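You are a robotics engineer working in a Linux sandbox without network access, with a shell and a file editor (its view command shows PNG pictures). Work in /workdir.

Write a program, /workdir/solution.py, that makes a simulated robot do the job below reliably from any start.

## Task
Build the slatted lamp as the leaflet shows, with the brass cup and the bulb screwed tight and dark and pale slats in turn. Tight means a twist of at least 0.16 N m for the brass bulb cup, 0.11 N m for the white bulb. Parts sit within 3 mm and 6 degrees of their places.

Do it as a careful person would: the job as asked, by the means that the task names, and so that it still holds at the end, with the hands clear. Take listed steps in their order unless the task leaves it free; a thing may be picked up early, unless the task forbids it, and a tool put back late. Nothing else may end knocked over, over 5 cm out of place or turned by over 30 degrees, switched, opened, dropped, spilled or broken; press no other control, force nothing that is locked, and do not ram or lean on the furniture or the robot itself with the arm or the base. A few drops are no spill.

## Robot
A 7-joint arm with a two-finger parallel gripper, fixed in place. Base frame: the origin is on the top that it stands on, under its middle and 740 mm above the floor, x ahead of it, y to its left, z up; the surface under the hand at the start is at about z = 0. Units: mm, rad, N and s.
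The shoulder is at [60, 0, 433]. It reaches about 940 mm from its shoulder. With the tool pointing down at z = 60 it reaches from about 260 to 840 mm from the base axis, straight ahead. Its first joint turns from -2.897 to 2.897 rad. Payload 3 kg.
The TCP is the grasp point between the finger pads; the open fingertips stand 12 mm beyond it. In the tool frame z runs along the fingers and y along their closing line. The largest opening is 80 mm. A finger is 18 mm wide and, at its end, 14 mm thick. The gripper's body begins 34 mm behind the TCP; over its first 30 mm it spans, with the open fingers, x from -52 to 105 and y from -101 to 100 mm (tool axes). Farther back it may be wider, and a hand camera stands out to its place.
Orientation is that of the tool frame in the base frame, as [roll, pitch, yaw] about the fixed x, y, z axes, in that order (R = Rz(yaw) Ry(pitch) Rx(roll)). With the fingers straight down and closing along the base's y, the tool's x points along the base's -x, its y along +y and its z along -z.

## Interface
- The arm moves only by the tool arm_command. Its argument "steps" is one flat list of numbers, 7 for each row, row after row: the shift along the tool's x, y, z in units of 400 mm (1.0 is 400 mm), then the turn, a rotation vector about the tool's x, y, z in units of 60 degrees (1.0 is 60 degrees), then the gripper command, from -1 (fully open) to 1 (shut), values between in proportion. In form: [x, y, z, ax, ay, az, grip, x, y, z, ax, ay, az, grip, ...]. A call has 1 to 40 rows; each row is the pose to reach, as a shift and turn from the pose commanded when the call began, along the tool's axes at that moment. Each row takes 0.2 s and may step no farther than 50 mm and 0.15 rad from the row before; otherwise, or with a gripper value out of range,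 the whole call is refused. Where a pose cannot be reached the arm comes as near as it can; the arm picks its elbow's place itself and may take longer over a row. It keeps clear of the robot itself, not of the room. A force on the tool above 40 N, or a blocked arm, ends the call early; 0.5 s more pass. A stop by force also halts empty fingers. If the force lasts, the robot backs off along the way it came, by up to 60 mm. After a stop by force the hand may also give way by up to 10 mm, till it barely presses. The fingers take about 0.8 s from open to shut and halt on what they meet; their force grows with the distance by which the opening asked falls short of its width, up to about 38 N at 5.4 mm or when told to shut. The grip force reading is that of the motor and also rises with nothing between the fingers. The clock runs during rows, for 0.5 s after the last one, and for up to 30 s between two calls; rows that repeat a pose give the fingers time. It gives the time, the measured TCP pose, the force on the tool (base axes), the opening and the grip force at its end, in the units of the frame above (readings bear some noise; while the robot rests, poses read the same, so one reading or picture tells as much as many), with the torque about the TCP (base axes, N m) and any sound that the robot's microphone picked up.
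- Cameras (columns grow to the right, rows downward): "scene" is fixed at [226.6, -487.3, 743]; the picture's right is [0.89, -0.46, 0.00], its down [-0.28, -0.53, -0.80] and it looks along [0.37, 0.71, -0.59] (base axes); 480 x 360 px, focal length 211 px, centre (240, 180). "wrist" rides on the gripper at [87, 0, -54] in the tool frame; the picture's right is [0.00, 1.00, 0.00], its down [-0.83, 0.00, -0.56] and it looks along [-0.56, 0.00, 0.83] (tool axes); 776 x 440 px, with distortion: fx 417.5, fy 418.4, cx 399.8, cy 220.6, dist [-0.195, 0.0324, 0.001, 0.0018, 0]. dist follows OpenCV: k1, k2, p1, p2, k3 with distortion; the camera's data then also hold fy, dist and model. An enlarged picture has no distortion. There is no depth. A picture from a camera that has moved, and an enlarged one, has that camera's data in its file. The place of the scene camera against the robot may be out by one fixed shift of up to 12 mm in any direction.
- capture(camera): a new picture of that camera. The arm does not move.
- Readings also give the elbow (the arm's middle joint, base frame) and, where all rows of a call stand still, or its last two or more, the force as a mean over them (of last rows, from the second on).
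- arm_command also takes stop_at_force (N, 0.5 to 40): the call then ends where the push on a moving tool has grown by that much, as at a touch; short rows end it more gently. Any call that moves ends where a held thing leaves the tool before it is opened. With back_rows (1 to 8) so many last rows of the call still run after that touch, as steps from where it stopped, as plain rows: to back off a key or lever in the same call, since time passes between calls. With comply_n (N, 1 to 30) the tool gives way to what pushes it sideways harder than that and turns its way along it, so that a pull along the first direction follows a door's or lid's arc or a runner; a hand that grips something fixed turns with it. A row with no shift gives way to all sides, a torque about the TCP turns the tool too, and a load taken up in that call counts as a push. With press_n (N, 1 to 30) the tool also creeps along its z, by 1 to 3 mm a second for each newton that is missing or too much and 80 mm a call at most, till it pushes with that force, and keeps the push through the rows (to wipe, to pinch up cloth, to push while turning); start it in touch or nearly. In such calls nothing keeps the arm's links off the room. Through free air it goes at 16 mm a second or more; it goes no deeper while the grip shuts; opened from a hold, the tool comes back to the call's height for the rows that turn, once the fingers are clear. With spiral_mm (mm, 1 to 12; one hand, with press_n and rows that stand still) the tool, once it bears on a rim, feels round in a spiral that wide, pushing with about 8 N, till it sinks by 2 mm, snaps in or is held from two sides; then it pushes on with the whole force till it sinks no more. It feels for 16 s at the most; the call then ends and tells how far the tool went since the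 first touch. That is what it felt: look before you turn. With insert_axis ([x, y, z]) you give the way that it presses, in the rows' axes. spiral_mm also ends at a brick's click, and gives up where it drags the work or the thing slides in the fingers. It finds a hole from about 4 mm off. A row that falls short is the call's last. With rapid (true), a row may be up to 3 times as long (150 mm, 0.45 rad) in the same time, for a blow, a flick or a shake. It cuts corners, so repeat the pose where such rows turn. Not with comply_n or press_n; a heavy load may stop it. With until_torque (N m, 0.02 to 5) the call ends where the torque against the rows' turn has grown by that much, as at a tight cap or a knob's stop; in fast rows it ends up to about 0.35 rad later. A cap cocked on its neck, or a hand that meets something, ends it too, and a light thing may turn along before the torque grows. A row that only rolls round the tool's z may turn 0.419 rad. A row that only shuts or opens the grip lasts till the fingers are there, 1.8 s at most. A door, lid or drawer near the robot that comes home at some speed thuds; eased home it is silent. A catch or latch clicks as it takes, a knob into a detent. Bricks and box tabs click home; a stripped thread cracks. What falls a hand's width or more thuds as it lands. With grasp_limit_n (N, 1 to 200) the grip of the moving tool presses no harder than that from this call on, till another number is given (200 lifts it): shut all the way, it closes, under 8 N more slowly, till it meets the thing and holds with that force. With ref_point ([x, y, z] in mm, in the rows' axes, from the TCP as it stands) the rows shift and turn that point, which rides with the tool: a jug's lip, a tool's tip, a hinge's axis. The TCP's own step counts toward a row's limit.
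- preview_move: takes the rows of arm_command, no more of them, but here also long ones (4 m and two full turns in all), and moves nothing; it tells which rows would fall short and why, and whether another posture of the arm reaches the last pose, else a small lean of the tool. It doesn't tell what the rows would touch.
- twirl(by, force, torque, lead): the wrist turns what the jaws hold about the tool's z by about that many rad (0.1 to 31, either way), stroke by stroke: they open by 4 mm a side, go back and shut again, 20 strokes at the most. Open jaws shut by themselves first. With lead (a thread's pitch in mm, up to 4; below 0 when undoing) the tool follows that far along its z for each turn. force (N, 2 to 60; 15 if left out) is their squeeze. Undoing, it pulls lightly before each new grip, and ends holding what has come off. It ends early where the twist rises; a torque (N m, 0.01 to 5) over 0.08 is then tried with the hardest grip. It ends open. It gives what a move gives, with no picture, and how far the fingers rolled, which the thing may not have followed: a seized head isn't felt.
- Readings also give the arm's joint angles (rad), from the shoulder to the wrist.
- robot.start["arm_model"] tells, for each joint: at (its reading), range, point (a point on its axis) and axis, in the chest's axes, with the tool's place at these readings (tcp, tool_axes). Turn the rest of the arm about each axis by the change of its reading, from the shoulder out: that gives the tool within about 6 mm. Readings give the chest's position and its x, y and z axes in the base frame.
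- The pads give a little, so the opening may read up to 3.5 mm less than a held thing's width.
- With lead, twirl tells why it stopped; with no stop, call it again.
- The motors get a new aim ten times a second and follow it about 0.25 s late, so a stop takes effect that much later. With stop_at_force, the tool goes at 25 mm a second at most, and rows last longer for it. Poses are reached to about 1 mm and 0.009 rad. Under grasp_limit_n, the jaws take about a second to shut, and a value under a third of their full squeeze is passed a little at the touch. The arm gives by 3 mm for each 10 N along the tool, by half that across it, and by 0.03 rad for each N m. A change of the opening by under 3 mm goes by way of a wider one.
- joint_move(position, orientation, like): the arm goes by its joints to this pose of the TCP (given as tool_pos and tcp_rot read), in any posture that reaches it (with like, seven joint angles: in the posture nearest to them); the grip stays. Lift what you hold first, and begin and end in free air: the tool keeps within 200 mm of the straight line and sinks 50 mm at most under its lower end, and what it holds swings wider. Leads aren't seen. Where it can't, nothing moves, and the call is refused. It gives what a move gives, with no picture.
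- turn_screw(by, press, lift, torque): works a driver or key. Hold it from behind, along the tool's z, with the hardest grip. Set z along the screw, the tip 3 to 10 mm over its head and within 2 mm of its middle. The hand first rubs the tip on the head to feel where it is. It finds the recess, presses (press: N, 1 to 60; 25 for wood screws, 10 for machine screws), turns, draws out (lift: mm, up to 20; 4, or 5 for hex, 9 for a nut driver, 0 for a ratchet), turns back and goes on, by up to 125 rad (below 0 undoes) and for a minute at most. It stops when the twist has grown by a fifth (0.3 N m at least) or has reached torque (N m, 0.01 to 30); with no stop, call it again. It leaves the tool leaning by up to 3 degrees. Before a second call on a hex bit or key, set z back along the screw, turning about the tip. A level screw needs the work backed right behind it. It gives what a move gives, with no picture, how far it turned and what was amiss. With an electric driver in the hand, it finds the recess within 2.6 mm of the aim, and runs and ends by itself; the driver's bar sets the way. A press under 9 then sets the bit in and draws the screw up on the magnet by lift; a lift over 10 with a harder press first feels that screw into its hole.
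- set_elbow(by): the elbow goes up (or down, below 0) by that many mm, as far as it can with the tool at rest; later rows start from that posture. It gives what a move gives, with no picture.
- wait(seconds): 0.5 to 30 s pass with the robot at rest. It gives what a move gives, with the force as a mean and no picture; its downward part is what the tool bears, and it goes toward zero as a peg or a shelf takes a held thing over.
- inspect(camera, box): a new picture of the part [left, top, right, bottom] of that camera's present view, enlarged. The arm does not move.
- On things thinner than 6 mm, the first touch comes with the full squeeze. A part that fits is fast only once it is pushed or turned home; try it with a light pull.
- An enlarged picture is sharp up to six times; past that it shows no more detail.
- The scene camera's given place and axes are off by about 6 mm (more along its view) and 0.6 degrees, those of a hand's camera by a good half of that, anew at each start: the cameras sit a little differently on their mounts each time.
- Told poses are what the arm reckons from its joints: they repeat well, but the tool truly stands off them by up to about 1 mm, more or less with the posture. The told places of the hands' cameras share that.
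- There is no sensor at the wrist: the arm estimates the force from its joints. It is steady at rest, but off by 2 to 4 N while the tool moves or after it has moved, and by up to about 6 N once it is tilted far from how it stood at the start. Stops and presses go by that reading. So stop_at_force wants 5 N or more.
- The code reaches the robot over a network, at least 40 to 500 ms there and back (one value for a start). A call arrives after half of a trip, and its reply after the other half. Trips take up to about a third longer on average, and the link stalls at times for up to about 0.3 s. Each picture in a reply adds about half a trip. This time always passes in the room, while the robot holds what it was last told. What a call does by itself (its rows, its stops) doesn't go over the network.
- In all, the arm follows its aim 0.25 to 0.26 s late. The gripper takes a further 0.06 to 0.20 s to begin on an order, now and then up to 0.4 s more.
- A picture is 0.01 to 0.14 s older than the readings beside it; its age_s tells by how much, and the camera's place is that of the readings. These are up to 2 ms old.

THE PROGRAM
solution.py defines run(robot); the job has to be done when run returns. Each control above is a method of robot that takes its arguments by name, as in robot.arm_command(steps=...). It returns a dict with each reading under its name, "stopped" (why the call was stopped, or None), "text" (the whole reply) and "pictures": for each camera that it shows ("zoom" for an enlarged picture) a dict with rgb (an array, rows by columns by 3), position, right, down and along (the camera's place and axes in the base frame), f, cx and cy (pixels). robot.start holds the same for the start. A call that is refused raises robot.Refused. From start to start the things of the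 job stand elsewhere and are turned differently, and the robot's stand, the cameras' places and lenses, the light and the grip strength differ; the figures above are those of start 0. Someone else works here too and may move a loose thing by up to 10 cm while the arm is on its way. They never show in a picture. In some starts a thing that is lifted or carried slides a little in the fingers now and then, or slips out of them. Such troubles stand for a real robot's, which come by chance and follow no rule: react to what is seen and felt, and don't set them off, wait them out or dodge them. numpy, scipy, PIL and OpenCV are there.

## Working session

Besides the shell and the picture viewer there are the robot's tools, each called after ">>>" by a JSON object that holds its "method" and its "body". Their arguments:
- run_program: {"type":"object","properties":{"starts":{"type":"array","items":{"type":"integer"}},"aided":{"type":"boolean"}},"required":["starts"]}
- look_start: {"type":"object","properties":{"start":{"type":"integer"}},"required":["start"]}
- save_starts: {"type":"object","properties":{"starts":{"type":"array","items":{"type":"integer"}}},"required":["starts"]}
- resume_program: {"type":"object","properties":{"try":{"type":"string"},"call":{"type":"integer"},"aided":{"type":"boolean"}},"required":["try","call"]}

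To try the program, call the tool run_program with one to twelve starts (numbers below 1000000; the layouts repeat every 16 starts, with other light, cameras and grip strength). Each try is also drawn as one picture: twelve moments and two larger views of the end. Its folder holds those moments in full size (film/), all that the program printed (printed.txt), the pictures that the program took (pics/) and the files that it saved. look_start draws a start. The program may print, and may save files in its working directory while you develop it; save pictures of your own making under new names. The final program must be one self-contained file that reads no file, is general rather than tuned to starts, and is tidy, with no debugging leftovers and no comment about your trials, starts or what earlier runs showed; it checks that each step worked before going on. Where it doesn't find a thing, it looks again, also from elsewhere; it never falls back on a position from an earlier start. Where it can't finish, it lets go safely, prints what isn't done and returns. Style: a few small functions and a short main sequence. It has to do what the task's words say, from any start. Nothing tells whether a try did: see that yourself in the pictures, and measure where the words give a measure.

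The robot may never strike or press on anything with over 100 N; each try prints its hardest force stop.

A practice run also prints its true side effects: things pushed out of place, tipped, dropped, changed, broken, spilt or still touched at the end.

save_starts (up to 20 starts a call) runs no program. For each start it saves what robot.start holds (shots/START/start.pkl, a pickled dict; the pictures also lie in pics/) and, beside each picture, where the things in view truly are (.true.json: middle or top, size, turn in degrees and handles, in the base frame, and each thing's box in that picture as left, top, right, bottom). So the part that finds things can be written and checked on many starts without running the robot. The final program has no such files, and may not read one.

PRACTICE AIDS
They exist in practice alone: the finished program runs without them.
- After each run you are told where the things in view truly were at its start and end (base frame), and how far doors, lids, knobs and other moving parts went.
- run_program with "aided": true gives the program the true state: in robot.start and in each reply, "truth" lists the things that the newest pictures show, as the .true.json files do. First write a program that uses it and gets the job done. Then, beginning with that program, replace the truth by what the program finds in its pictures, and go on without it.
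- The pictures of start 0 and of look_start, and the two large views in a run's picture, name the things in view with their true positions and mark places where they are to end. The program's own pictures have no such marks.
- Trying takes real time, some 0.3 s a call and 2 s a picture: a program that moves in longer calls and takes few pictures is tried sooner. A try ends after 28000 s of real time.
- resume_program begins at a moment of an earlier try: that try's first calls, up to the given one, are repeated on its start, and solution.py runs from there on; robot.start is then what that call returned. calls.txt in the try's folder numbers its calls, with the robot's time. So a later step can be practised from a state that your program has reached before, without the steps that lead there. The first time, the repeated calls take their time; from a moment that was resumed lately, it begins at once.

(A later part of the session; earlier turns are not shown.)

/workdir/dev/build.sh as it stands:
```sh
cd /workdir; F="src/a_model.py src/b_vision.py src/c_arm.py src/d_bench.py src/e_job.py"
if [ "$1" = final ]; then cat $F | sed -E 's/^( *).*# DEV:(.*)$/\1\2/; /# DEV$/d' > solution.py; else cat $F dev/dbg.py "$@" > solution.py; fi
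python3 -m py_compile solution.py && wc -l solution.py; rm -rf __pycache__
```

```bash
cd /workdir && cat src/d_bench.py
```

```text
# ---------------------------------------------------------------- keeping track of things

SLIDE = (4, 4, 0, 0, 0, .08)            # how far off a thing that stands on the bench may be from a guess
TUMBLE = (3, 3, 4, .08, .08, .12)       # and one that has fallen
SETTLED = (2.5, 2.5, .3, .006, .006, .02)
# How a held part may sit: how far it has slid down, its play about that, and how much speaks against it.
IN_HAND = [(0, (.8, .6, 1, 0, .008), 0), *((slide, (.8, .6, 3, 0, .008), .38) for slide in (5, 10, 15, 20)),
           (0, (1.5, .6, 2, 0, .05), .35)]
SWINGS = (0, .3, -.2)                   # each sweep of a search looks from other places
FOUND = .06                             # the least score of a true find


class Bench:
    """The workplace as last seen, and the ways to look at it."""

    def __init__(self, robot):
        self.robot, self.arm, self.correction = robot, Arm(robot), shift()
        self.parts = [Part(name) for name in ORDER]
        self.foot, *_, self.hub, self.cup, self.bulb = self.parts[:8]
        self.slats, self.finger = self.parts[8:], Part('black finger')
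        self.rack, self.block, self.leaflet = Part('wooden rack'), Part('maple block'), Part('white leaflet')
        self.foot.mounted, self.foot.done, self.foot.seat = True, True, shift()

    def things(self, *but):
        things = [*self.parts, self.rack, self.block, self.leaflet]
        return [thing for thing in things if thing.pose is not None and thing not in but]

    def lamp(self):
        return [part for part in self.parts if part.mounted]

    def lamp_top(self):
        return max(part.pose[2, 3] + part.height for part in self.lamp())

    def set_lamp(self):
        foot = shift(*self.foot.pose[:2, 3])
        for part in self.lamp():
            part.pose = foot @ part.seat

    def mount(self, *parts):
        for part in parts:
            part.mounted, part.seat = True, shift(*-self.foot.pose[:2, 3]) @ part.pose

    def riders(self, part):
        return self.lamp()[1:] if part is self.foot else []

    def solids(self, *but):
        solids = ROBOT_SOLIDS + [solid for thing in self.things(self.arm.held, *but) for solid in thing.solids()]
        if self.rack.pose is not None:
            solids.append((self.rack.pose, (-1500, MAT[1, 1] + 10, 0), (1500, 1000, 800), 0))   # the wall
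        if self.leaflet.pose is not None:
            solids.append((self.leaflet.pose, (-225, 0, 0), (225, 170, 305), 0))                # its stand
        return solids

    def on_mat(self, points, margin):
        local = apply(inv(self.rack.pose), points)[..., :2]
        return ((local > MAT[0] + margin) & (local < MAT[1] - margin)).all(-1)

    def allowed(self, part, poses):
        """Which poses put part on the bench, neither inside another thing nor in mid-air."""
        axis = apply(poses, np.outer([.3, .5, .7], UP) * min(part.height, 2 * part.middle[2]))
        solids = [solid for other in self.things(part, *self.riders(part)) for solid in other.solids()]
        skin = apply(poses, part.skin[::3])
        fine, lowest = (distance(axis, solids) > 1).all(1), skin[..., 2].min(1)
        raised = fine & (lowest > 10)
        fine[raised] = distance(skin[raised], solids + ROBOT_SOLIDS[:1]).min(1) < 10
        return fine & (lowest > -7) & (self.rack.pose is None or self.on_mat(axis, 15 if part.round else 30).all(1))

    # ---- taking pictures

    def view(self, load=None):
        """A picture from where the hand is, with the fingers and the load in the way."""
        hand = [copy(part) for part in (self.finger, self.finger, load) if part]
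        for finger, side in zip(hand, (0, np.pi)):
            finger.pose = self.arm.tool @ turn(z=side) @ shift(0, self.arm.reply['width'] / 2 + 9.5) @ turn(x=.13)
        return View(self.robot.capture(camera='wrist')['pictures']['wrist'], hand, self.correction)

    def overview(self, swing):
        """Views of the mat from high up, on a sweep round the shoulder and back."""
        stations = [(azimuth, 1.35) for azimuth in (-1.6, -.9, -.2, .5, 1.2)]
        stations += [(azimuth, -1.35) for azimuth in (1.6, 1, .3, -.4)]
        views = [self.view(self.arm.held) for azimuth, roll in stations
                 if self.arm.travel(from_polar(azimuth + swing, 350, 450, roll=roll), self.solids(), 420)]
        return [view for view in views if view.mat[0] < min(view.mat[0] for view in views) + .05]

    def look_round(self, spot, height=15, swing=0):
        """Views of a spot from nearby, from four directions as different as the room allows."""
        arm, views = self.arm, []
        yaw, lean = grid(np.arange(12) * np.pi / 6 + swing, [-.25, 0, .15, .3, .6])
        standoff = shift(0, 0, -315) if arm.held else shift(126, 0, -261)
        tools = shift(*spot[:2], height) @ turn(z=yaw) @ turn(y=lean) @ DOWN @ standoff
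        costs, sights = arm.costs(tools, 40, self.solids()), tools[:, :3, :3] @ [-.56, 0, .83]
        while len(views) < 4 and np.isfinite(costs).any():
            rolls = np.abs([to_polar(tool)[5] - to_polar(arm.tool)[5] for tool in tools])
            best = np.argmin(costs + .5 * rolls)
            if arm.travel(tools[best], self.solids(), tools[best, 2, 3]):
                views.append(self.view(arm.held))
                costs += 12 * np.maximum(0, .7 - norm(sights - sights[best], axis=1))
            costs[best] = np.inf
        return views

    # ---- finding things

    def locate(self, part, seeds, views, spread, least=FOUND):
        """Searches the views for part near the seeds; returns the score of the find, or zero if there is none."""
        riders = self.riders(part)
        score, pose = search(part, riders, seeds.reshape(-1, 4, 4), views, self.things(part, *riders), spread,
                             self.allowed, tries=12 if part.kind == 'slat' else 3)
        print('   locate', part.name, round(score, 3), pose is not None and (pose[:3, 3], round(np.degrees(tilt(pose @ DOWN)))))  # DEV
        if score <= least:
            return 0
        part.pose = pose
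        return score

    def locate_standing(self, part, views):
        spots = blobs(part, views, part.middle[2])[:12]
        x, y, yaw = grid(range(-12, 13, 6), range(-12, 13, 6), np.arange(6 if part is self.hub else 1) * np.pi / 24)
        return self.locate(part, shift(*spots.T[:2])[:, None] @ shift(x, y) @ turn(z=yaw), views, SLIDE)

    def locate_fallen(self, part, views):
        """Searches for part in any attitude, and tries the best find end for end too."""
        if len(views) < 2:
            return 0
        for view in views:
            view.discount(self.things(part, self.arm.held, *(other for other in self.parts if other.lost)))
        solids = self.solids(part, self.rack)
        seeds = guesses(part, views, lambda points: (distance(points, solids) > 0) & self.on_mat(points, 20))
        if not part.round:
            slots = np.concatenate([self.rack.pose @ RACK_SLOTS, self.hub.pose @ HUB_SLOTS])
            seeds = np.concatenate([seeds, *slots[:, None] @ turn(x=[-.13, 0, .13])])
        score = part.round and self.locate_standing(part, views)
        score = self.locate(part, seeds, views, TUMBLE, max(1.1 * score, FOUND)) or score
        if not score:
            return 0
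        slide, flip = grid([-10, 0, 10], [0, 1])
        self.locate(part, part.pose @ shift(z=slide + flip * part.height) @ turn(x=flip * np.pi), views, TUMBLE, 1.02 * score)
        if part.kind in ('ball', 'disc', 'spool') and part.pose[2, 2] < 0:
            part.pose = part.pose @ shift(z=part.height) @ turn(x=np.pi)
        centre, axis = part.centre, part.pose[:3, 2]
        if part.round and axis[2] > .99:
            part.pose = shift(*centre) @ turn(*np.cross(axis, UP)) @ shift(*-centre) @ part.pose
        elif part.round:
            part.pose = part.pose @ turn(z=np.arctan2(part.pose[2, 1], part.pose[2, 0]))
        lowest = apply(part.pose, part.points)[:, 2].min()
        part.pose = shift(z=-lowest * (lowest < 3)) @ part.pose
        return score

    def locate_rack(self, views):
        """Finds the rack with its slats, and the block, which is fixed to the bench like the rack."""
        spots = blobs(self.rack, views, 35)
        spots = spots[distance(spots, self.solids()) > 30][:5]
        x, y, yaw = grid(np.arange(-96, 97, 12), np.arange(-30, 31, 10), np.arange(30) * np.pi / 30)
        seeds = shift(*spots.T[:2])[:, None] @ turn(z=yaw) @ shift(x, y)
        if not self.locate(self.rack, seeds, views, (6, 6, 0, 0, 0, .05)):
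            return
        pose = self.rack.pose @ turn(z=np.pi * (inv(self.rack.pose)[1, 3] > 0))
        self.rack.pose, self.block.pose = pose, pose @ shift(-420, 45)
        for slat, slot in zip(self.slats, pose @ RACK_SLOTS):
            slat.pose = slot
        darkness = []
        for slat in self.slats:
            points = apply(slat.pose, np.outer(range(50, 111, 10), UP))
            pixels = [(view, view.pixels(points[view.sees(points, self.things(slat))])) for view in views]
            darkness.append(np.mean(np.concatenate(
                [view.read(view.shade('walnut') - view.shade('maple'), some) for view, some in pixels] + [[0]])))
        for slat, slot in zip(self.slats, np.argsort(darkness)[::-1]):
            slat.pose = pose @ RACK_SLOTS[slot]
        print('   darkness', np.round(darkness, 2))  # DEV

    def survey(self):
        """Finds everything on the bench, and learns how the camera sits on the hand."""
        self.arm.get_ready()
        views, rounds = [], self.parts[:8]
        for swing in SWINGS:
            views = views[-9:] + self.overview(swing)
            rough = [Part(part.name, shift(*spot[:2])) for part in rounds for spot in blobs(part, views, part.middle[2])[:1]]
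            self.correction = calibrate(rough, views, [], self.correction)
            for part in (self.foot, self.hub, self.rack, *rounds):
                if part.pose is None:
                    self.locate_rack(views) if part is self.rack else self.locate_standing(part, views)
            if self.rack.pose is not None and self.leaflet.pose is None:
                x, y, yaw = grid(np.arange(-760, 200, 16), np.arange(0, 220, 8), np.arange(-5, 6) / 25)
                seeds = self.rack.pose @ shift(x, y, 2) @ turn(z=yaw) @ turn(x=-np.pi / 6)
                self.locate(self.leaflet, seeds, views, (9, 3, 3, .003, .015, .02))
            missing = [thing for thing in (self.rack, *rounds, self.leaflet) if thing.pose is None]
            if not missing:
                break
        if missing and missing[0] is not self.leaflet:
            raise Missing(f'the {missing[0].name} is nowhere to be seen')
        near = self.look_round(self.foot.centre)
        self.correction = calibrate(rounds, views + near, self.things(), self.correction)
        fit([self.rack, self.block, *self.slats], views + near, self.things(), (2, 2, 0, 0, 0, .01))
        self.take_stock(near)

    def find(self, part):
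        """Looks for part round its last place, then all over the bench. Each find is confirmed from nearby."""
        locate, last = self.locate_standing if part is self.foot else self.locate_fallen, part.centre
        for swing in SWINGS:
            spot, swept = last, False
            for _ in range(4):
                by_lamp = norm((spot - self.foot.centre)[:2]) < 110 and (swing <= 0 or part is self.foot)
                views = self.look_round(spot, self.lamp_top() - 110 if by_lamp else max(spot[2], 15), swing)
                if not locate(part, views):
                    if swept or not locate(part, self.overview(swing)):
                        break
                    swept = True
                elif norm((part.centre - spot)[:2]) < 110:
                    part.lost = False
                    self.set_lamp()
                    return self.take_stock(views, part)
                spot = part.centre
        raise Missing(f'the {part.name} is nowhere to be seen')

    def take_stock(self, views, *but):
        """Checks the foot and the loose parts that the views show well, and marks those that have moved."""
        for part in self.parts:
            if (part is self.foot or not part.mounted) and part not in (self.arm.held, *but):
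                others = self.things(part)
                showing = [view for view in views if view.sees(apply(part.pose, part.skin), others).mean() > .4]
                if len(showing) > 1 and fit([copy(part)], showing, others, SETTLED)[0] < .55:
                    print(astray(part))

    # ---- looking again at what is known

    def look_at(self, part):
        """Refines the pose of a part that is about to be taken, and makes sure that it is at rest."""
        for _ in range(3):
            before, centre = part.pose, part.centre
            match = fit([part], [self.view()], self.things(), SETTLED, shift(*centre))[0]
            print('   look', part.name, round(match, 2), part.centre - centre)  # DEV
            if match < .6:
                break
            if norm(part.centre - centre) < 2:
                return self.set_lamp()
        part.pose = before
        raise astray(part)

    def look_in_hand(self, view):
        """Refines how the held part sits in the fingers: as it was taken, else slid down, else swung aside."""
        arm, part = self.arm, self.arm.held
        others, trials = self.things(part), []
        for slide, spread, doubt in IN_HAND:
            part.pose = shift(z=-slide) @ arm.tool @ arm.first_hold
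            match = fit([part], [view], others, (*spread, .05 * part.round), levelled(arm.tool))[0]
            trials.append((min(height_match(part, view, others), match + .1) - doubt, part.pose))
        part.pose = max(trials, key=lambda trial: trial[0])[1]
        before = arm.tool @ arm.first_hold  # DEV
        print('   hand' if part.pose is trials[0][1] else 'slid', part.name, [round(float(t[0]), 2) for t in trials], (part.pose - before)[:3, 3] @ levelled(arm.tool)[:3, :3], np.degrees(rotvec(part.pose @ inv(before))))  # DEV
        arm.hold = inv(arm.tool) @ part.pose
        if part.pose is not trials[0][1]:
            arm.first_hold = arm.hold

    def look_at_lamp(self, view, *group):
        """Refines the lamp's pose, then that of a group of its parts, which have play; tells how far it moved."""
        before, hub, built = self.foot.pose, self.hub, [part for part in self.parts if part.done]
        if sum(len(view.visible(part, self.things(part))[0]) for part in built) < 30:   # it is behind the held hub
            return 0
        if hub.done and not any(slat.mounted for slat in self.slats):
            trials = [copy(hub) for _ in range(5)]
            for trial, swing in zip(trials, (0, 1, -1, 2, -2)):
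                trial.pose = hub.pose @ turn(z=swing * np.pi / 20)
            best = max(trials, key=lambda trial: fit([trial], [view], self.things(hub), (3, 3, 0, 0, 0, .05))[0])
            hub.pose = hub.pose @ turn(z=rotvec(inv(hub.pose) @ best.pose)[2])
        match = fit(built, [view], self.things(), (3, 3, 0, 0, 0, .02))[0]
        moved = norm((self.foot.pose - before)[:2, 3])
        print('   lamp', round(match, 2), (self.foot.pose - before)[:2, 3])  # DEV
        if match < .5 or moved > 9:
            self.foot.pose = before
            self.set_lamp()
            raise astray(self.foot)
        if group:
            centre = group[0].centre  # DEV
            match = fit(group, [view], self.things(), (.7, .7, 0, 0, 0, .02))[0]  # DEV:fit(group, [view], self.things(), (.7, .7, 0, 0, 0, .02))
            print('   base', round(match, 2), group[0].centre - centre)  # DEV
        self.mount(*built)
        self.set_lamp()
        return moved

    def height_on_lamp(self, part):
        """Tells how far a part that was put on the lamp stands above its seat; in doubt it looks from all round."""
        views, seen = [self.view()], copy(part)
        self.look_at_lamp(views[0])
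        for again in (False, True):
            views, seen.pose = self.look_round(part.centre, part.centre[2]) if again else views, part.pose
            match = fit([seen], views, self.things(part), (.7, .7, 3, 0, 0, .02))[0]
            print('   seat', part.name, round(match, 2), (inv(part.pose) @ seen.pose)[:3, 3])  # DEV
            if match > .6:
                height = (seen.pose - part.pose)[2, 3]
                part.pose = shift(z=-height) @ seen.pose
                self.mount(part)
                return height
        part.mounted, part.pose = False, shift(*part.centre[:2])
        raise astray(part, 'is not on the lamp')
```

```bash
cd /workdir && cat src/e_job.py
```

```text
# ---------------------------------------------------------------- the job

LEANS = np.radians(np.arange(-64, 65, 8))
SKEWS = np.radians(np.arange(-75, 91, 15))
ROUND = turn(z=np.arange(24) * np.pi / 12)
HOVER = 45    # how far from a grasp the hand comes in
CLEAR = 14    # how far over a rim a part is lined up
NUDGES = [(0, 0), (0, 0), (2, 0), (-2, 0), (0, 1.5), (0, -1.5), (4, 0), (-4, 0), (0, 0)]   # in the levelled tool's axes


def lean_costs(tools):
    """The cost of leaning each tool as it does; infinite if it leans too far, ahead or sideways."""
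    return np.where((tilt(tools) < 1.15) & (np.abs(tools[..., 2, 1]) < .4), 3 * tilt(tools), np.inf)


def grasps(part, rough=False):
    """Tool poses that hold part, the poses to come from, the widths held and the costs.

    Rough ones are only good for moving a fallen part: they are anywhere along it, and askew.
    """
    sides = ROUND if part.round else ROUND[::6]
    slopes = np.abs((part.pose @ sides)[:, 2, 1])
    sides = sides[slopes < max(.1 if part.round else .3, slopes.min() + .01)]
    holds = np.linspace(8, part.height - 8, int(part.height / 15)) if rough else part.holds
    side, lean, hold, skew = grid(range(len(sides)), LEANS[::1 + rough], holds, SKEWS if rough and len(sides) < 9 else 0)
    frames = levelled(part.pose @ shift(z=hold) @ sides[side])
    outline = part.edges[:, 0]
    floors = {h: apply(part.pose, outline[np.abs(outline[:, 2] - h) < 12.5])[:, 2].min() + 2 for h in holds}
    rise = np.maximum([floors[h] for h in hold] + 12 * np.cos(lean) + 9 * np.abs(np.sin(lean)) - frames[:, 2, 3], 0)
    tools = frames @ shift(z=rise) @ turn(z=skew) @ turn(y=lean) @ DOWN
    hovers = shift(z=HOVER) @ tools if part.kind in ('slat', 'foot') else tools @ shift(z=-HOVER)
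    if rough:
        x, y, z = np.moveaxis(apply(inv(tools) @ part.pose, part.skin), -1, 0)
        widths = 10 * np.ceil(np.max(np.abs(y) * (np.abs(x) < 14) * (z < 16), 1) / 5)
        costs = 4 * np.abs(lean) + 8 * np.abs(skew) + np.abs(hold - part.middle[2]) / 15
        return tools, hovers, widths, np.where((widths > 0) & (widths <= 70), costs, np.inf)
    across = (np.abs(sides[side, 0, 1]) > .5) & (not part.round)
    return tools, hovers, np.where(across, 30, part.width), 8 * np.abs(lean) + 3 * across + np.abs(hold - holds[0]) / 5


class Job(Bench):
    """The steps of the work."""

    # ---- where a part can be held, and where it can go

    def reach_costs(self, tools, hovers, openings, touched, absent=()):
        """The cost of each short move from a hover to a tool pose, where the fingers may touch those parts."""
        spared = [solid for part in touched for solid in part.solids()]
        costs = np.zeros(len(tools))
        for opening in set(openings):
            some = openings == opening
            both = self.arm.costs(np.concatenate([tools[some], hovers[some]]), opening, self.solids(*touched, *absent), spared)
            costs[some] = both.reshape(2, -1).mean(0)
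        return costs

    def headroom(self, goals):
        """How far over each goal a part is brought first: over the lamp's top if the goal is on the lamp."""
        return np.where(goals[:, 2, 3] > 25, self.lamp_top() + 2 * CLEAR - goals[:, 2, 3], HOVER)

    def place_costs(self, part, goals, holds, widths):
        """For each hold (row) and goal (column), the cost of putting part there."""
        tools = goals @ inv(holds)[:, None]
        hovers, costs = shift(z=self.headroom(goals)) @ tools, lean_costs(tools)
        some = np.isfinite(costs)
        core = [other for other in self.lamp() if other.round and part is not self.foot]
        costs[some] += self.reach_costs(tools[some], hovers[some], (widths + 8)[some.nonzero()[0]],
                                        core, [part, *self.riders(part)])
        return costs

    def options(self, part, goals, rough=False):
        """The grasps (cost, tool, hover, width) with which part can be put at one of the goals, best first."""
        tools, hovers, widths, costs = grasps(part, rough)
        holds = inv(tools) @ part.pose
        costs = costs + lean_costs(goals @ inv(holds)[:, None]).min(1, initial=np.inf)
        some = np.isfinite(costs)
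        costs[some] += self.reach_costs(tools[some], hovers[some], widths[some] + 10, [part])
        best = np.argsort(costs)[:min(16, np.isfinite(costs).sum())]
        costs = costs[best] + self.place_costs(part, goals, holds[best], widths[best]).min(1, initial=np.inf)
        return [(cost, tools[i], hovers[i], widths[i]) for cost, i in sorted(zip(costs, best)) if np.isfinite(cost)]

    def handiness(self, part, goals):
        return min((option[0] for option in self.options(part, goals)), default=np.inf)

    def base(self, part):
        """What part goes onto."""
        return {'slat': self.hub, 'bulb': self.cup}.get(part.kind, self.foot)

    def seats(self, part):
        """The poses at which part is let go on the lamp."""
        base = self.base(part)
        if part.kind == 'slat':
            return self.vacant(base.pose @ HUB_SLOTS[int(part.colour == 'maple')::2])
        height = max(SEATS[part.kind] + THREADS.get(part.kind, [0])[0], 160 - part.holds[0])
        return shift(*base.pose[:2, 3], height) @ ROUND

    def vacant(self, slots):
        """Both ways round for each slot that has no slat in it or lying over it."""
        solids = [solid for slat in self.slats if slat is not self.arm.held for solid in slat.solids()]
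        slots = slots[distance(apply(slots, shift(*grid([-12, 0, 12], 0, [18, 40, 100]))[:, :3, 3]), solids).min(1) > 3]
        return np.concatenate([slots, slots @ turn(z=np.pi)])

    def clearings(self, part):
        """Free places on the mat, as poses; the roomy ones near to part come first."""
        spots = (self.rack.pose @ shift(*grid(np.arange(*MAT[:, 0], 20), np.arange(*MAT[:, 1], 20))))[:, :3, 3]
        solids = self.solids(part, *self.riders(part))
        room = np.minimum(distance(spots + 10 * UP, solids), distance(spots + 80 * UP, ROBOT_SOLIDS) - 80)
        costs = np.maximum(170 - room, 0) + norm(spots - part.centre, axis=1) / 4
        fine = (room > 90) & self.on_mat(spots, 100) & (np.abs(norm(spots - [60, 0, 0], axis=1) - 520) < 160)
        return shift(*spots[fine][np.argsort(costs[fine])].T)

    def ranked(self, part, places, goals):
        """Of sets of poses for part, those from which it can go on to the goals: the handiest ones, and the others."""
        pose, costs = part.pose, np.zeros(len(places))
        for index, place in enumerate(places):
            part.pose = place[0]
            costs[index] = self.handiness(part, goals)
        part.pose, best = pose, costs < costs.min(initial=np.inf) + 5
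        return places[best].reshape(-1, 4, 4), places[np.isfinite(costs) & ~best].reshape(-1, 4, 4)

    def standing_places(self, part):
        """Where part can be put down upright, on its way to the lamp."""
        slots = self.vacant(self.rack.pose @ RACK_SLOTS).reshape(2, -1, 4, 4).swapaxes(0, 1)
        return self.ranked(part, self.clearings(part)[:40:8, None] @ ROUND if part.round else slots, self.seats(part))

    def open_places(self, part, attitudes):
        """Sets of poses with part on the open mat in those attitudes, a set for each of some spots and headings."""
        attitudes = shift(z=-apply(attitudes, part.points)[..., 2].min(1)) @ attitudes
        centred = shift(*-apply(attitudes, part.middle[None])[:, 0, :2].T) @ attitudes
        return (self.clearings(part)[:36:12, None] @ ROUND[::3]).reshape(-1, 1, 4, 4) @ centred

    def lying_places(self, part):
        """Where part can be laid down, to be stood up next. A slat held on edge is let go leaning, to fall flat."""
        rolls = ROUND[::6] if part.round else turn(z=np.radians([90, 270, 20, 200]))
        goals = np.concatenate([self.seats(part), *(places[::4 if part.round else 1] for places in self.standing_places(part))])
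        return self.ranked(part, self.open_places(part, turn(y=np.pi / 2) @ rolls), goals)

    def lamp_fits(self, site):
        """Whether the hand has room all round a lamp at site, and can get at every slat beside it."""
        around = np.concatenate([site @ shift(z=z) @ ROUND[::3] @ DOWN for z in (210, 260, 400)])
        fine = np.isfinite(self.arm.costs(around, 50, self.solids(*self.lamp()))).reshape(3, -1)
        if fine.sum(1).min() < 7 or not 335 < norm(site[:2, 3] - [60, 0]) < 720:
            return False
        solids = [(site, (0, 0, 0), (0, 0, 280), 62), *self.solids(*self.parts)]
        for slat in self.slats:
            tools, hovers, _, costs = grasps(slat)
            costs = self.arm.costs(np.concatenate([tools[costs < 6], hovers[costs < 6]]), 40, solids)
            if not np.isfinite(costs.reshape(2, -1).sum(0)).any():
                return False
        return True

    # ---- picking and placing

    def grasp(self, part, goals, rough=False):
        """Grips part in a way that suits one of the goals; returns the pose it came from, or None if there is no way."""
        arm = self.arm
        for _, tool, hover, width in self.options(part, goals, rough):
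            arm.grip(width + 10)
            if arm.travel(hover, self.solids(), lowest=hover[2, 3] + 40, then=[tool, hover, *climb(hover, 240)]):
                break
        else:
            return None
        hold = inv(tool) @ part.pose
        self.look_at(part)
        tool, hover = part.pose @ inv(hold), part.pose @ inv(hold) @ inv(tool) @ hover
        arm.move(hover)
        if not arm.move(tool, stop_at_force=10):
            arm.move(hover)
            raise astray(part, 'or something else met the fingers too early')
        if not (5 if rough else width - 4) < arm.grip(0) < width + 2:
            print('   width', arm.reply['width'], width)  # DEV
            arm.grip(width + 10)
            arm.move(hover)
            raise astray(part, 'is not between the fingers')
        error = inv(arm.tool) @ tool
        arm.hold = arm.first_hold = shift(error[0, 3], 0, error[2, 3]) @ turn(y=rotvec(error)[1]) @ hold
        arm.held, arm.least_width = part, 4 if rough else arm.reply['width'] - 4.5
        return hover

    def pick(self, part, goals, rough=False):
        hover = self.grasp(part, goals, rough)
        if hover is not None:
            self.arm.move(shift(z=8) @ self.arm.tool, hover)
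        return hover is not None

    def bring(self, goals):
        """Carries the held part to over the handiest goal, and returns that goal."""
        arm = self.arm
        costs = self.place_costs(arm.held, goals, arm.hold[None], np.array([arm.reply['width']]))[0]
        tools = goals @ inv(arm.hold)
        hovers = shift(z=self.headroom(goals)) @ tools
        for index in np.flatnonzero(np.isfinite(costs)):
            costs[index] += .4 * abs(to_polar(tools[index])[5] - to_polar(arm.tool)[5])
        for index in np.argsort(costs)[:min(6, np.isfinite(costs).sum())]:
            if arm.travel(hovers[index], self.solids(), hovers[index, 2, 3], [tools[index]]):
                return goals[index]
        raise Mishap(f'there is no way to bring the {arm.held.name} to its place')

    def align(self, goal):
        """Moves the held part to goal, and trims the error that the first move leaves."""
        arm = self.arm
        for _ in range(3):
            arm.move(goal @ inv(arm.hold))
            if norm((arm.held.pose - goal)[:2, 3]) < .5:
                break

    def lower(self, goal, depth):
        """Lowers the held part to goal, that deep in a hole. If it lands on the rim, it tries a little to the side."""
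        arm, part, rims = self.arm, self.arm.held, [depth]
        for nudge in NUDGES:
            self.align(shift(*levelled(arm.tool)[:2, :2] @ nudge, depth + CLEAR) @ goal)
            arm.sink((part.pose - goal)[2, 3] + (2 if part.round else 20))
            for _ in range(3):
                if part is self.hub and (part.pose - goal)[2, 3] > 6:   # its tight bore catches on the rod's thread
                    arm.feel()
                    print('feel', (part.pose - goal)[:3, 3])  # DEV
            height = (part.pose - goal)[2, 3]
            print('   lower' if len(rims) == 1 else 'nudge', nudge, round(height, 1), arm.reply['wrist_force'])  # DEV
            if height < np.median(rims) - depth / 2:
                return
            rims.append(height)
            arm.move(shift(z=CLEAR) @ arm.tool)
            self.look_in_hand(self.view())
        raise Mishap(f'the {part.name} does not go in')

    def release(self):
        """Lets go and lifts the hand off."""
        arm = self.arm
        arm.held = None
        arm.grip(arm.reply['width'] + 9)
        arm.move(shift(z=HOVER) @ arm.tool)

    def stand(self, places):
        """Stands the held part at one of the places."""
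        part, place = self.arm.held, self.bring(places)
        self.look_in_hand(self.view())
        self.lower(place, TENON)
        self.release()
        part.pose = place

    def lay(self, places):
        """Lowers the held part at one of the places till it touches, and leaves it to be looked for."""
        arm, part = self.arm, self.arm.held
        arm.move(self.bring(places) @ inv(arm.hold), stop_at_force=8)
        self.release()
        part.lost = True

    def unload(self):
        """Frees the hand: stands its part somewhere, or else lays it down as it is."""
        part = self.arm.held
        try:
            self.stand(np.concatenate(self.standing_places(part)))
        except Mishap:
            if self.arm.held:
                self.lay(np.concatenate(self.open_places(part, part.pose[None])))

    # ---- the steps

    def make_room(self):
        """Moves the foot if the lamp can't be built where it stands: low and in one go, as it is heavy for the grip."""
        arm, foot = self.arm, self.foot
        for site in [] if self.lamp_fits(foot.pose) else self.clearings(foot)[:600:3]:
            path = np.linspace(foot.pose, site, int(norm((site - foot.pose)[:2, 3]) / 25) + 2)
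            if distance(path[:, :3, 3] + 10 * UP, self.solids(*self.lamp())).min() > 73 and self.lamp_fits(site):
                if self.grasp(foot, site[None]) is not None:
                    tools = path @ inv(arm.hold)
                    arm.move(*shift(z=np.linspace(10, 20, len(path))) @ tools, tools[-1])
                    self.release()
                    self.set_lamp()
                return

    def stand_up(self, part):
        """Moves part to a handier place, upright; tells whether there was a way."""
        for places in self.standing_places(part):
            if self.pick(part, places):
                self.stand(places)
                return True
        return False

    def haul(self, part):
        """Lays part down in the open, held in whatever way the hand can get at it; tells whether there was one."""
        if self.options(part, self.open_places(part, part.pose[None])[:8, 0], rough=True):
            for places in self.lying_places(part):
                if self.pick(part, places, rough=True):
                    self.lay(places)
                    return True
        return False

    def clear_way(self, part):
        """Moves the standing slat that is nearest to part to a slot farther off; tells whether there was one."""
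        slots = self.vacant(self.rack.pose @ RACK_SLOTS)
        gaps = norm(slots[:, :2, 3] - part.centre[:2], axis=1)
        for gap, index in sorted((norm((slat.centre - part.centre)[:2]), i) for i, slat in enumerate(self.slats)):
            slat, places = self.slats[index], slots[gaps > max(gap + 15, gaps.max(initial=0) - 30)]
            if slat is not part and not slat.mounted and gap < 150 and self.pick(slat, places):
                self.stand(places)
                return True
        return False

    def fetch(self, parts):
        """Takes the handiest of the parts so that it can go on the lamp, or else makes one of them handier."""
        costs = [self.handiness(part, self.seats(part)) for part in parts]
        if any(self.pick(parts[i], self.seats(parts[i])) for i in np.argsort(costs) if np.isfinite(costs[i])):
            return
        if not any(remedy(part) for remedy in (self.stand_up, self.haul, self.clear_way) for part in parts):
            raise astray(parts[0], 'is out of reach')

    def insert(self):
        """Puts the held part on the lamp and lets go."""
        arm, part = self.arm, self.arm.held
        goal = self.bring(self.seats(part))
        depth = self.lamp_top() - goal[2, 3] if part.round else TENON
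        try:
            for look in range(5):
                view = self.view()
                moved = self.look_at_lamp(view, self.base(part), *(slat for slat in self.slats if slat.mounted))
                self.look_in_hand(view)
                goal = min(self.seats(part), key=lambda seat: norm(seat - goal))
                if look and moved < 1:
                    break
                arm.move(shift(z=depth + CLEAR) @ goal @ inv(arm.hold))
            self.lower(goal, depth)
        except Mishap:
            if arm.held:   # what slips out right over its seat may well fall home, and is looked for there first
                raise
        part.lost, part.pose = False, shift(z=SEATS[part.kind] - goal[2, 3]) @ goal
        self.mount(part)
        self.release()

    def screw(self, part, length, pitch, torque):
        """Turns part home, well past the least twist; with less to spare if the whole lamp turns along on the mat."""
        arm, height = self.arm, min(max(self.height_on_lamp(part), 0), length)
        grip = from_polar(*to_polar(part.pose @ DOWN)[:2], SEATS[part.kind] + height + part.holds[0], roll=.6)
        arm.grip(part.width + 10)
        if not (arm.travel(shift(z=HOVER) @ grip, self.solids()) and arm.move(grip, stop_at_force=10)):
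            raise Mishap(f'the fingers did not get to the {part.name}')
        for angle, factor in ((18, 1.5), (4, 1.5), (2, 1.3), (2, 1.15)):
            arm.reply = self.robot.twirl(by=angle, force=20, torque=factor * torque, lead=pitch)
            arm.opening = arm.reply['width']
            print('   twirl', arm.reply['stopped'], arm.reply.get('fingers rolled'), arm.reply.get('heard'), arm.reply['tool_pos'])  # DEV
            if 'twist' in (arm.reply['stopped'] or ''):
                arm.move(shift(z=HOVER) @ arm.tool)
                return
        raise Mishap(f'the {part.name} does not come tight')

    def secure(self, part):
        """Screws part tight if it has a thread, and makes sure that it sits in its place."""
        if part.kind in THREADS:
            self.screw(part, *THREADS[part.kind])
        height = self.height_on_lamp(part)
        if height > 3:
            if part.kind == 'slat':   # it is taken out and put in afresh
                part.mounted, part.pose = False, shift(z=height) @ part.pose
            raise Mishap(f'the {part.name} stands too high')
        part.done = True

    def step(self):
        """Does the next thing that the lamp needs."""
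        todo = [part for part in self.parts if not part.done]
        lost, fresh = [part for part in self.parts if part.lost], [part for part in todo if part.mounted]
        if lost:
            self.find(lost[0])
        elif self.arm.held:
            self.insert()
        elif fresh:
            self.secure(fresh[0])
        else:
            self.arm.unwind(self.solids())
            if not self.hub.mounted:
                self.make_room()
            self.fetch([part for part in todo if part.name == todo[0].name])

    def build(self):
        """Works through the leaflet's steps; gives up after twenty moves in a row that complete no step."""
        arm, idle, upset = self.arm, 0, False
        while not all(part.done for part in self.parts) and idle < 20:
            count = sum(part.done for part in self.parts)
            try:
                if upset:
                    arm.move(*climb(arm.tool, min(arm.tool[2, 3] + 60, 330)))
                    if arm.held and not self.foot.lost:
                        self.unload()
                self.step()
                upset = False
            except (Mishap, self.robot.Refused) as mishap:
                print(mishap)
                upset = True
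            idle = 0 if sum(part.done for part in self.parts) > count else idle + 1

    def leave(self):
        """Sets down what is still in the hand, and takes the hand away."""
        arm = self.arm
        try:
            if arm.held:
                self.unload()
        except Mishap:
            arm.held = None
            arm.sink(arm.tool[2, 3])
            self.release()
        arm.move(*climb(arm.tool, 380))


def run(robot):
    job = Job(robot)
    try:
        job.survey()
        job.build()
    except (Mishap, Missing, robot.Refused) as trouble:
        print(trouble)
    job.leave()
    missing = [part.name for part in job.parts if not part.done]
    print('Not in place: ' + ', '.join(missing) if missing else 'The lamp is built.')
```

```bash
cd /workdir && cat dev/dbg.py dev/srch.py dev/lg.py dev/drop2.py dev/par.sh; bash dev/build.sh final; grep -n "DEV\|truth" solution.py
```

```text
# ======== development log
import pickle, traceback
np.set_printoptions(precision=1, suppress=True, linewidth=200)
LOG, JOB = [], []
_print = print
def print(*a):
    t = str(a[0]); clock = JOB[0].arm.reply['clock'] if JOB else 0
    _print(f'{clock:6.1f} #{len(LOG)}', *a, file=open('all.txt', 'a'))
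    if not t.startswith('   '): _print(f'{clock:.0f}', *a)
_init = Bench.__init__
def init(self, robot):
    _init(self, robot); JOB.append(self); cap = robot.capture
    class Proxy:
        def __getattr__(s, k): return getattr(robot, k)
        def capture(s, **k):
            arm = self.arm
            if arm.reply['clock'] > 2600: raise TimeoutError('dev cap')
            r = cap(**k)
            LOG.append(dict(clock=arm.reply['clock'], tool=arm.tool, held=arm.held and self.parts.index(arm.held), hold=arm.hold, width=arm.reply['width'], truth=r.get('truth'), corr=self.correction,
                            by=[f.name for f in traceback.extract_stack()[-6:-2]], things=[(p.name, p.mounted, p.pose) for p in [*self.parts, self.rack, self.block, self.leaflet]]))
            if len(LOG) % 10 == 0: pickle.dump(LOG, open('log.pkl', 'wb'))
            return r
    self.robot = Proxy()
Bench.__init__ = init
_command = Arm.command
def command(self, poses, **o):
    try: _command(self, poses, **o)
    finally:
        r = self.reply
        if r['stopped'] or r.get('heard') or 'out of reach' in r['text']:
            print(('   ' if o or not r['stopped'] else '') + 'stop', str(r['stopped']).replace('the force on the tool changed by as much as was asked', 'touch')[:70], r.get('heard'), 'out of reach' in r['text'], r['tool_pos'], 'tilt', round(np.degrees(tilt(self.tool))), r['wrist_force'], r['joint angles'] if not o else '')
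Arm.command = command
_pick = Job.grasp
def pick(self, part, goals, rough=False):
    ok = _pick(self, part, goals, rough)
    print('rough' if rough else '   pick', part.name, ok is not None, 'reach', round(to_polar(self.arm.tool)[1]), 'tilt', round(np.degrees(tilt(self.arm.tool))), 'w', self.arm.reply['width'], self.arm.reply['grip_force'], 'q', np.array(self.arm.reply['joint angles'])); return ok
Job.grasp = pick
_survey = Bench.survey
def survey(self):
    _survey(self); print('   calib', calibrate.last[0][:3], np.degrees(calibrate.last[0][3:]) * 100, calibrate.last[1:])
Bench.survey = survey
_run = run
def run(robot):
    try: _run(robot)
    except Exception: print(traceback.format_exc()[-700:])
    pickle.dump(LOG, open('log.pkl', 'wb'))
# offline test of the search for fallen parts: srch.py half [filter]
exec(open('/workdir/dev/lg.py').read())
_print=print; print=lambda *a,**k:None
CAL=pickle.load(open('/workdir/dev/cal.pkl','rb'))
def cases():
    for run in sorted(r.split('/')[-1] for r in glob.glob('/workdir/runs/029*')):
        G={}
        for l in log(run):
            if l['tag']=='fallen': G.setdefault(tuple(l['at']),[]).append(l)
        for n,ls in enumerate(G.values()):
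            l=ls[0]; T={tuple(t['centre']):t for x in ls for t in x['truth']}.values()
            P={k:(m,p) for k,m,p in l['poses']}; things=[]
            for name in ORDER[:8]:
                k=name.split()[1]; p=P.get(k,(0,None))[1]
                t=[t for t in T if t['name'].split()[-1]==k]
                if k!='foot' and t and t[0]['tilt']>5: p=None
                things.append((name,k=='foot',p))
            for col in ('walnut','maple'):
                S=[shift(*t['centre'][:2],5)@turn(z=np.radians(t['yaw'])) for t in T if t['name']==col+' slat' and t['tilt']<4][:4]
                things+=[(col+' slat',False,p) for p in (S+[None]*4)[:4]]
            things+=[('',0,l['rack']),('',0,l['rack']@shift(-420,45)),('',0,None)]
            name=l['part']; k=[i for i,t in enumerate(things) if t[0].split()[-1:]==name.split()[-1:] and (i<8 or t[0]==name)][-1]
            things[k]=(things[k][0],False,shift(*l['at'][:2]))
            yield f'{run[9:]}.{n}',[dict(x,corr=CAL[run],things=things) for x in ls],k
    for run,spans in SPANS.items():
        L=log(run)
        for a,b,name in spans:
            ls=L[a:b+1]; th=ls[0]['things']
            ks=[i for i,t in enumerate(th) if t[0]==name and not t[1]]
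            k=max(ks,key=lambda i:norm(th[i][2][:3,:3]-np.eye(3))<1e-9 or abs(th[i][2][2,2])<.9)
            yield f'{run}:{a}',ls,k
SPANS={'035_start231':[(73,76,'maple slat'),(81,89,'maple slat'),(94,102,'maple slat'),(26,29,'cherry spool')],
 '035_start234':[(75,78,'maple slat'),(89,92,'maple slat'),(93,98,'maple slat'),(99,102,'maple slat'),(103,106,'maple slat'),(107,115,'maple slat'),(120,123,'maple slat'),(23,26,'maple ball')],
 '031_start208':[(68,71,'walnut slat'),(72,78,'walnut slat'),(43,46,'brass cup')],'031_start222':[(64,67,'walnut slat'),(22,25,'red disc')],
 '035_start230':[(39,42,'white bulb')],'035_start236':[(28,31,'red disc')]}
if __name__=='__main__':
  for n,(tag,ls,k) in enumerate(c for c in cases() if len(sys.argv)<3 or re.search(sys.argv[2],c[0]+ORDER[c[2]])):
    if n%2!=int(sys.argv[1]) and sys.argv[1]!='2': continue
    b=job(ls[0]); p=b.parts[k]; p.pose=shift(*p.centre[:2]); V=[view(l) for l in ls]; t0=time.time()
    T=[t for l in ls for t in l['truth'] if t['name'].split()[-1]==p.kind and (p.round or (t['name']==p.name and (t['tilt']>=4 or t['centre'][2]>70)))]
    s=b.locate_fallen(p,V); c=apply(p.pose,UP[None]*p.height/2)[0]
    t=min(T,key=lambda t:norm(t['centre']-c)) if T else None
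    e=norm(c-t['centre']) if t else 999; dt=abs(np.degrees(tilt(p.pose@DOWN))-t['tilt']) if t else 0
    _print('ok  ' if s and e<6 else 'none' if not s and not t else 'MISS' if not s else 'WRONG',tag,p.name,len(V),f'{time.time()-t0:.0f}s',round(s,2),'err',round(e,1),'dtilt',round(dt),t and (t['centre'],t['tilt']),flush=True)
import sys,pickle,glob,re,time; sys.path.insert(0,'/workdir/dev')
from util import load
_src=''.join(open(f'/workdir/src/{f}').read() for f in ('a_model.py','b_vision.py','c_arm.py','d_bench.py','e_job.py'))
exec(compile(_src,'sol','exec'))
np.set_printoptions(precision=2,suppress=True,linewidth=200)
def log(run):
    d=sorted(glob.glob(f'/workdir/runs/{run}' if '_' in run else f'/workdir/runs/*_start{run}'))[-1]
    L=pickle.load(open(d+'/log.pkl','rb'))
    F=sorted((f for f in glob.glob(d+'/pics/*_wrist.png') if '/000_' not in f),key=lambda f:int(f.split('/')[-1].split('_')[0]))
    for l,f in zip(L,F): l['file']=f
    return L
_P={}
def P0(name,pose=None):
    if name not in _P: _P[name]=Part(name)
    p=copy(_P[name]); p.pose=pose; return p
def view(l,corr=None):
    hand=[P0('black finger',l['tool']@turn(z=a)@shift(0,l['width']/2+9.5)@turn(x=.13)) for a in (0,np.pi)]
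    p=load(l['file']); v=View(p,hand,l['corr'] if corr is None else corr); v.rgb=p['rgb']; return v
def scene(l):
    out=[]
    for n,m,P in l['things']:
        p=P0(n,P); p.mounted=m; out.append(p)
    return out
def draw(v,parts,others=None,s=2,col=(0,255,0),im=None):
    parts=[p for p in parts if p.pose is not None]
    if im is None: im=cv2.resize(v.rgb[...,::-1],None,fx=s,fy=s,interpolation=cv2.INTER_CUBIC)
    for p in parts:
        o,c=contours(p.edges,apply(inv(p.pose),v.eye[None])[0]); b=p.edges[o|c]; P=apply(p.pose,b[:,0]); k=v.shows(v.pixels(P))
        for q in [p,*v.robot,*(others if others is not None else parts)]:
            if q.pose is not None: k[k]=~q.hides(P[k],v.eye,-.5 if q is p else .7)
        for u in (v.pixels(P[k])+.5)*s-.5: cv2.circle(im,tuple(np.rint(u*4).astype(int).tolist()),3,col,-1,cv2.LINE_AA,2)
    return im
def job(l):
    class R: start=pickle.load(open('/workdir/shots/0/start.pkl','rb')); Refused=KeyError
    b=Job(R)
    for p,(n,m,P) in zip([*b.parts,b.rack,b.block,b.leaflet],l['things']): p.pose=P; p.mounted=p.done=m
    b.mount(*b.lamp()); b.correction=l['corr']; return b


# ======== practice only: lets some parts fall on the way, to exercise the recoveries
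_travel = Arm.travel
PLAN = {}
def travel(self, goal, solids, lowest=0, then=()):
    if not PLAN:
        rng = PLAN['rng'] = np.random.default_rng(int(abs(self.robot.start['tool_pos'][0] * 10 + self.robot.start['tool_pos'][1] * 1000)))
        PLAN['parts'] = [JOB[0].parts[i] for i in (*rng.choice(np.arange(1, 8), 2, replace=False), *rng.choice(np.arange(8, 16), 2, replace=False))]
    if self.held in PLAN['parts'] and traceback.extract_stack()[-3].name == 'insert':
        way, rng = self.way(goal, solids, lowest), PLAN['rng']
        if way is not None and self.reaches([*way, *then]):
            PLAN['parts'].remove(self.held)
            poses = route([self.tool, *way]); k = 0 if rng.random() < .3 else int(rng.integers(0, min(max(len(poses) - 2, 1), 30)))
            rows = np.reshape(self.rows(poses[:k + 2] if k else self.tool[None]), (-1, 7)); rows[max(k - 1, 0):, 6] = 1 - (self.reply['width'] + 8) / 40
            self.reply = self.robot.arm_command(steps=rows.ravel().tolist())
            print('DROP', self.held.name, k, len(poses), self.reply['tool_pos'])
            self.reply = self.robot.wait(seconds=1)
            self.command(self.tool[None])
    return _travel(self, goal, solids, lowest, then)
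Arm.travel = travel
export OMP_NUM_THREADS=1 OPENBLAS_NUM_THREADS=1; f=$1; shift; (python3 $f 0 "$@" > /tmp/a.txt 2>&1 & python3 $f 1 "$@" > /tmp/b.txt 2>&1; wait); cat /tmp/a.txt /tmp/b.txt
1472 solution.py
```

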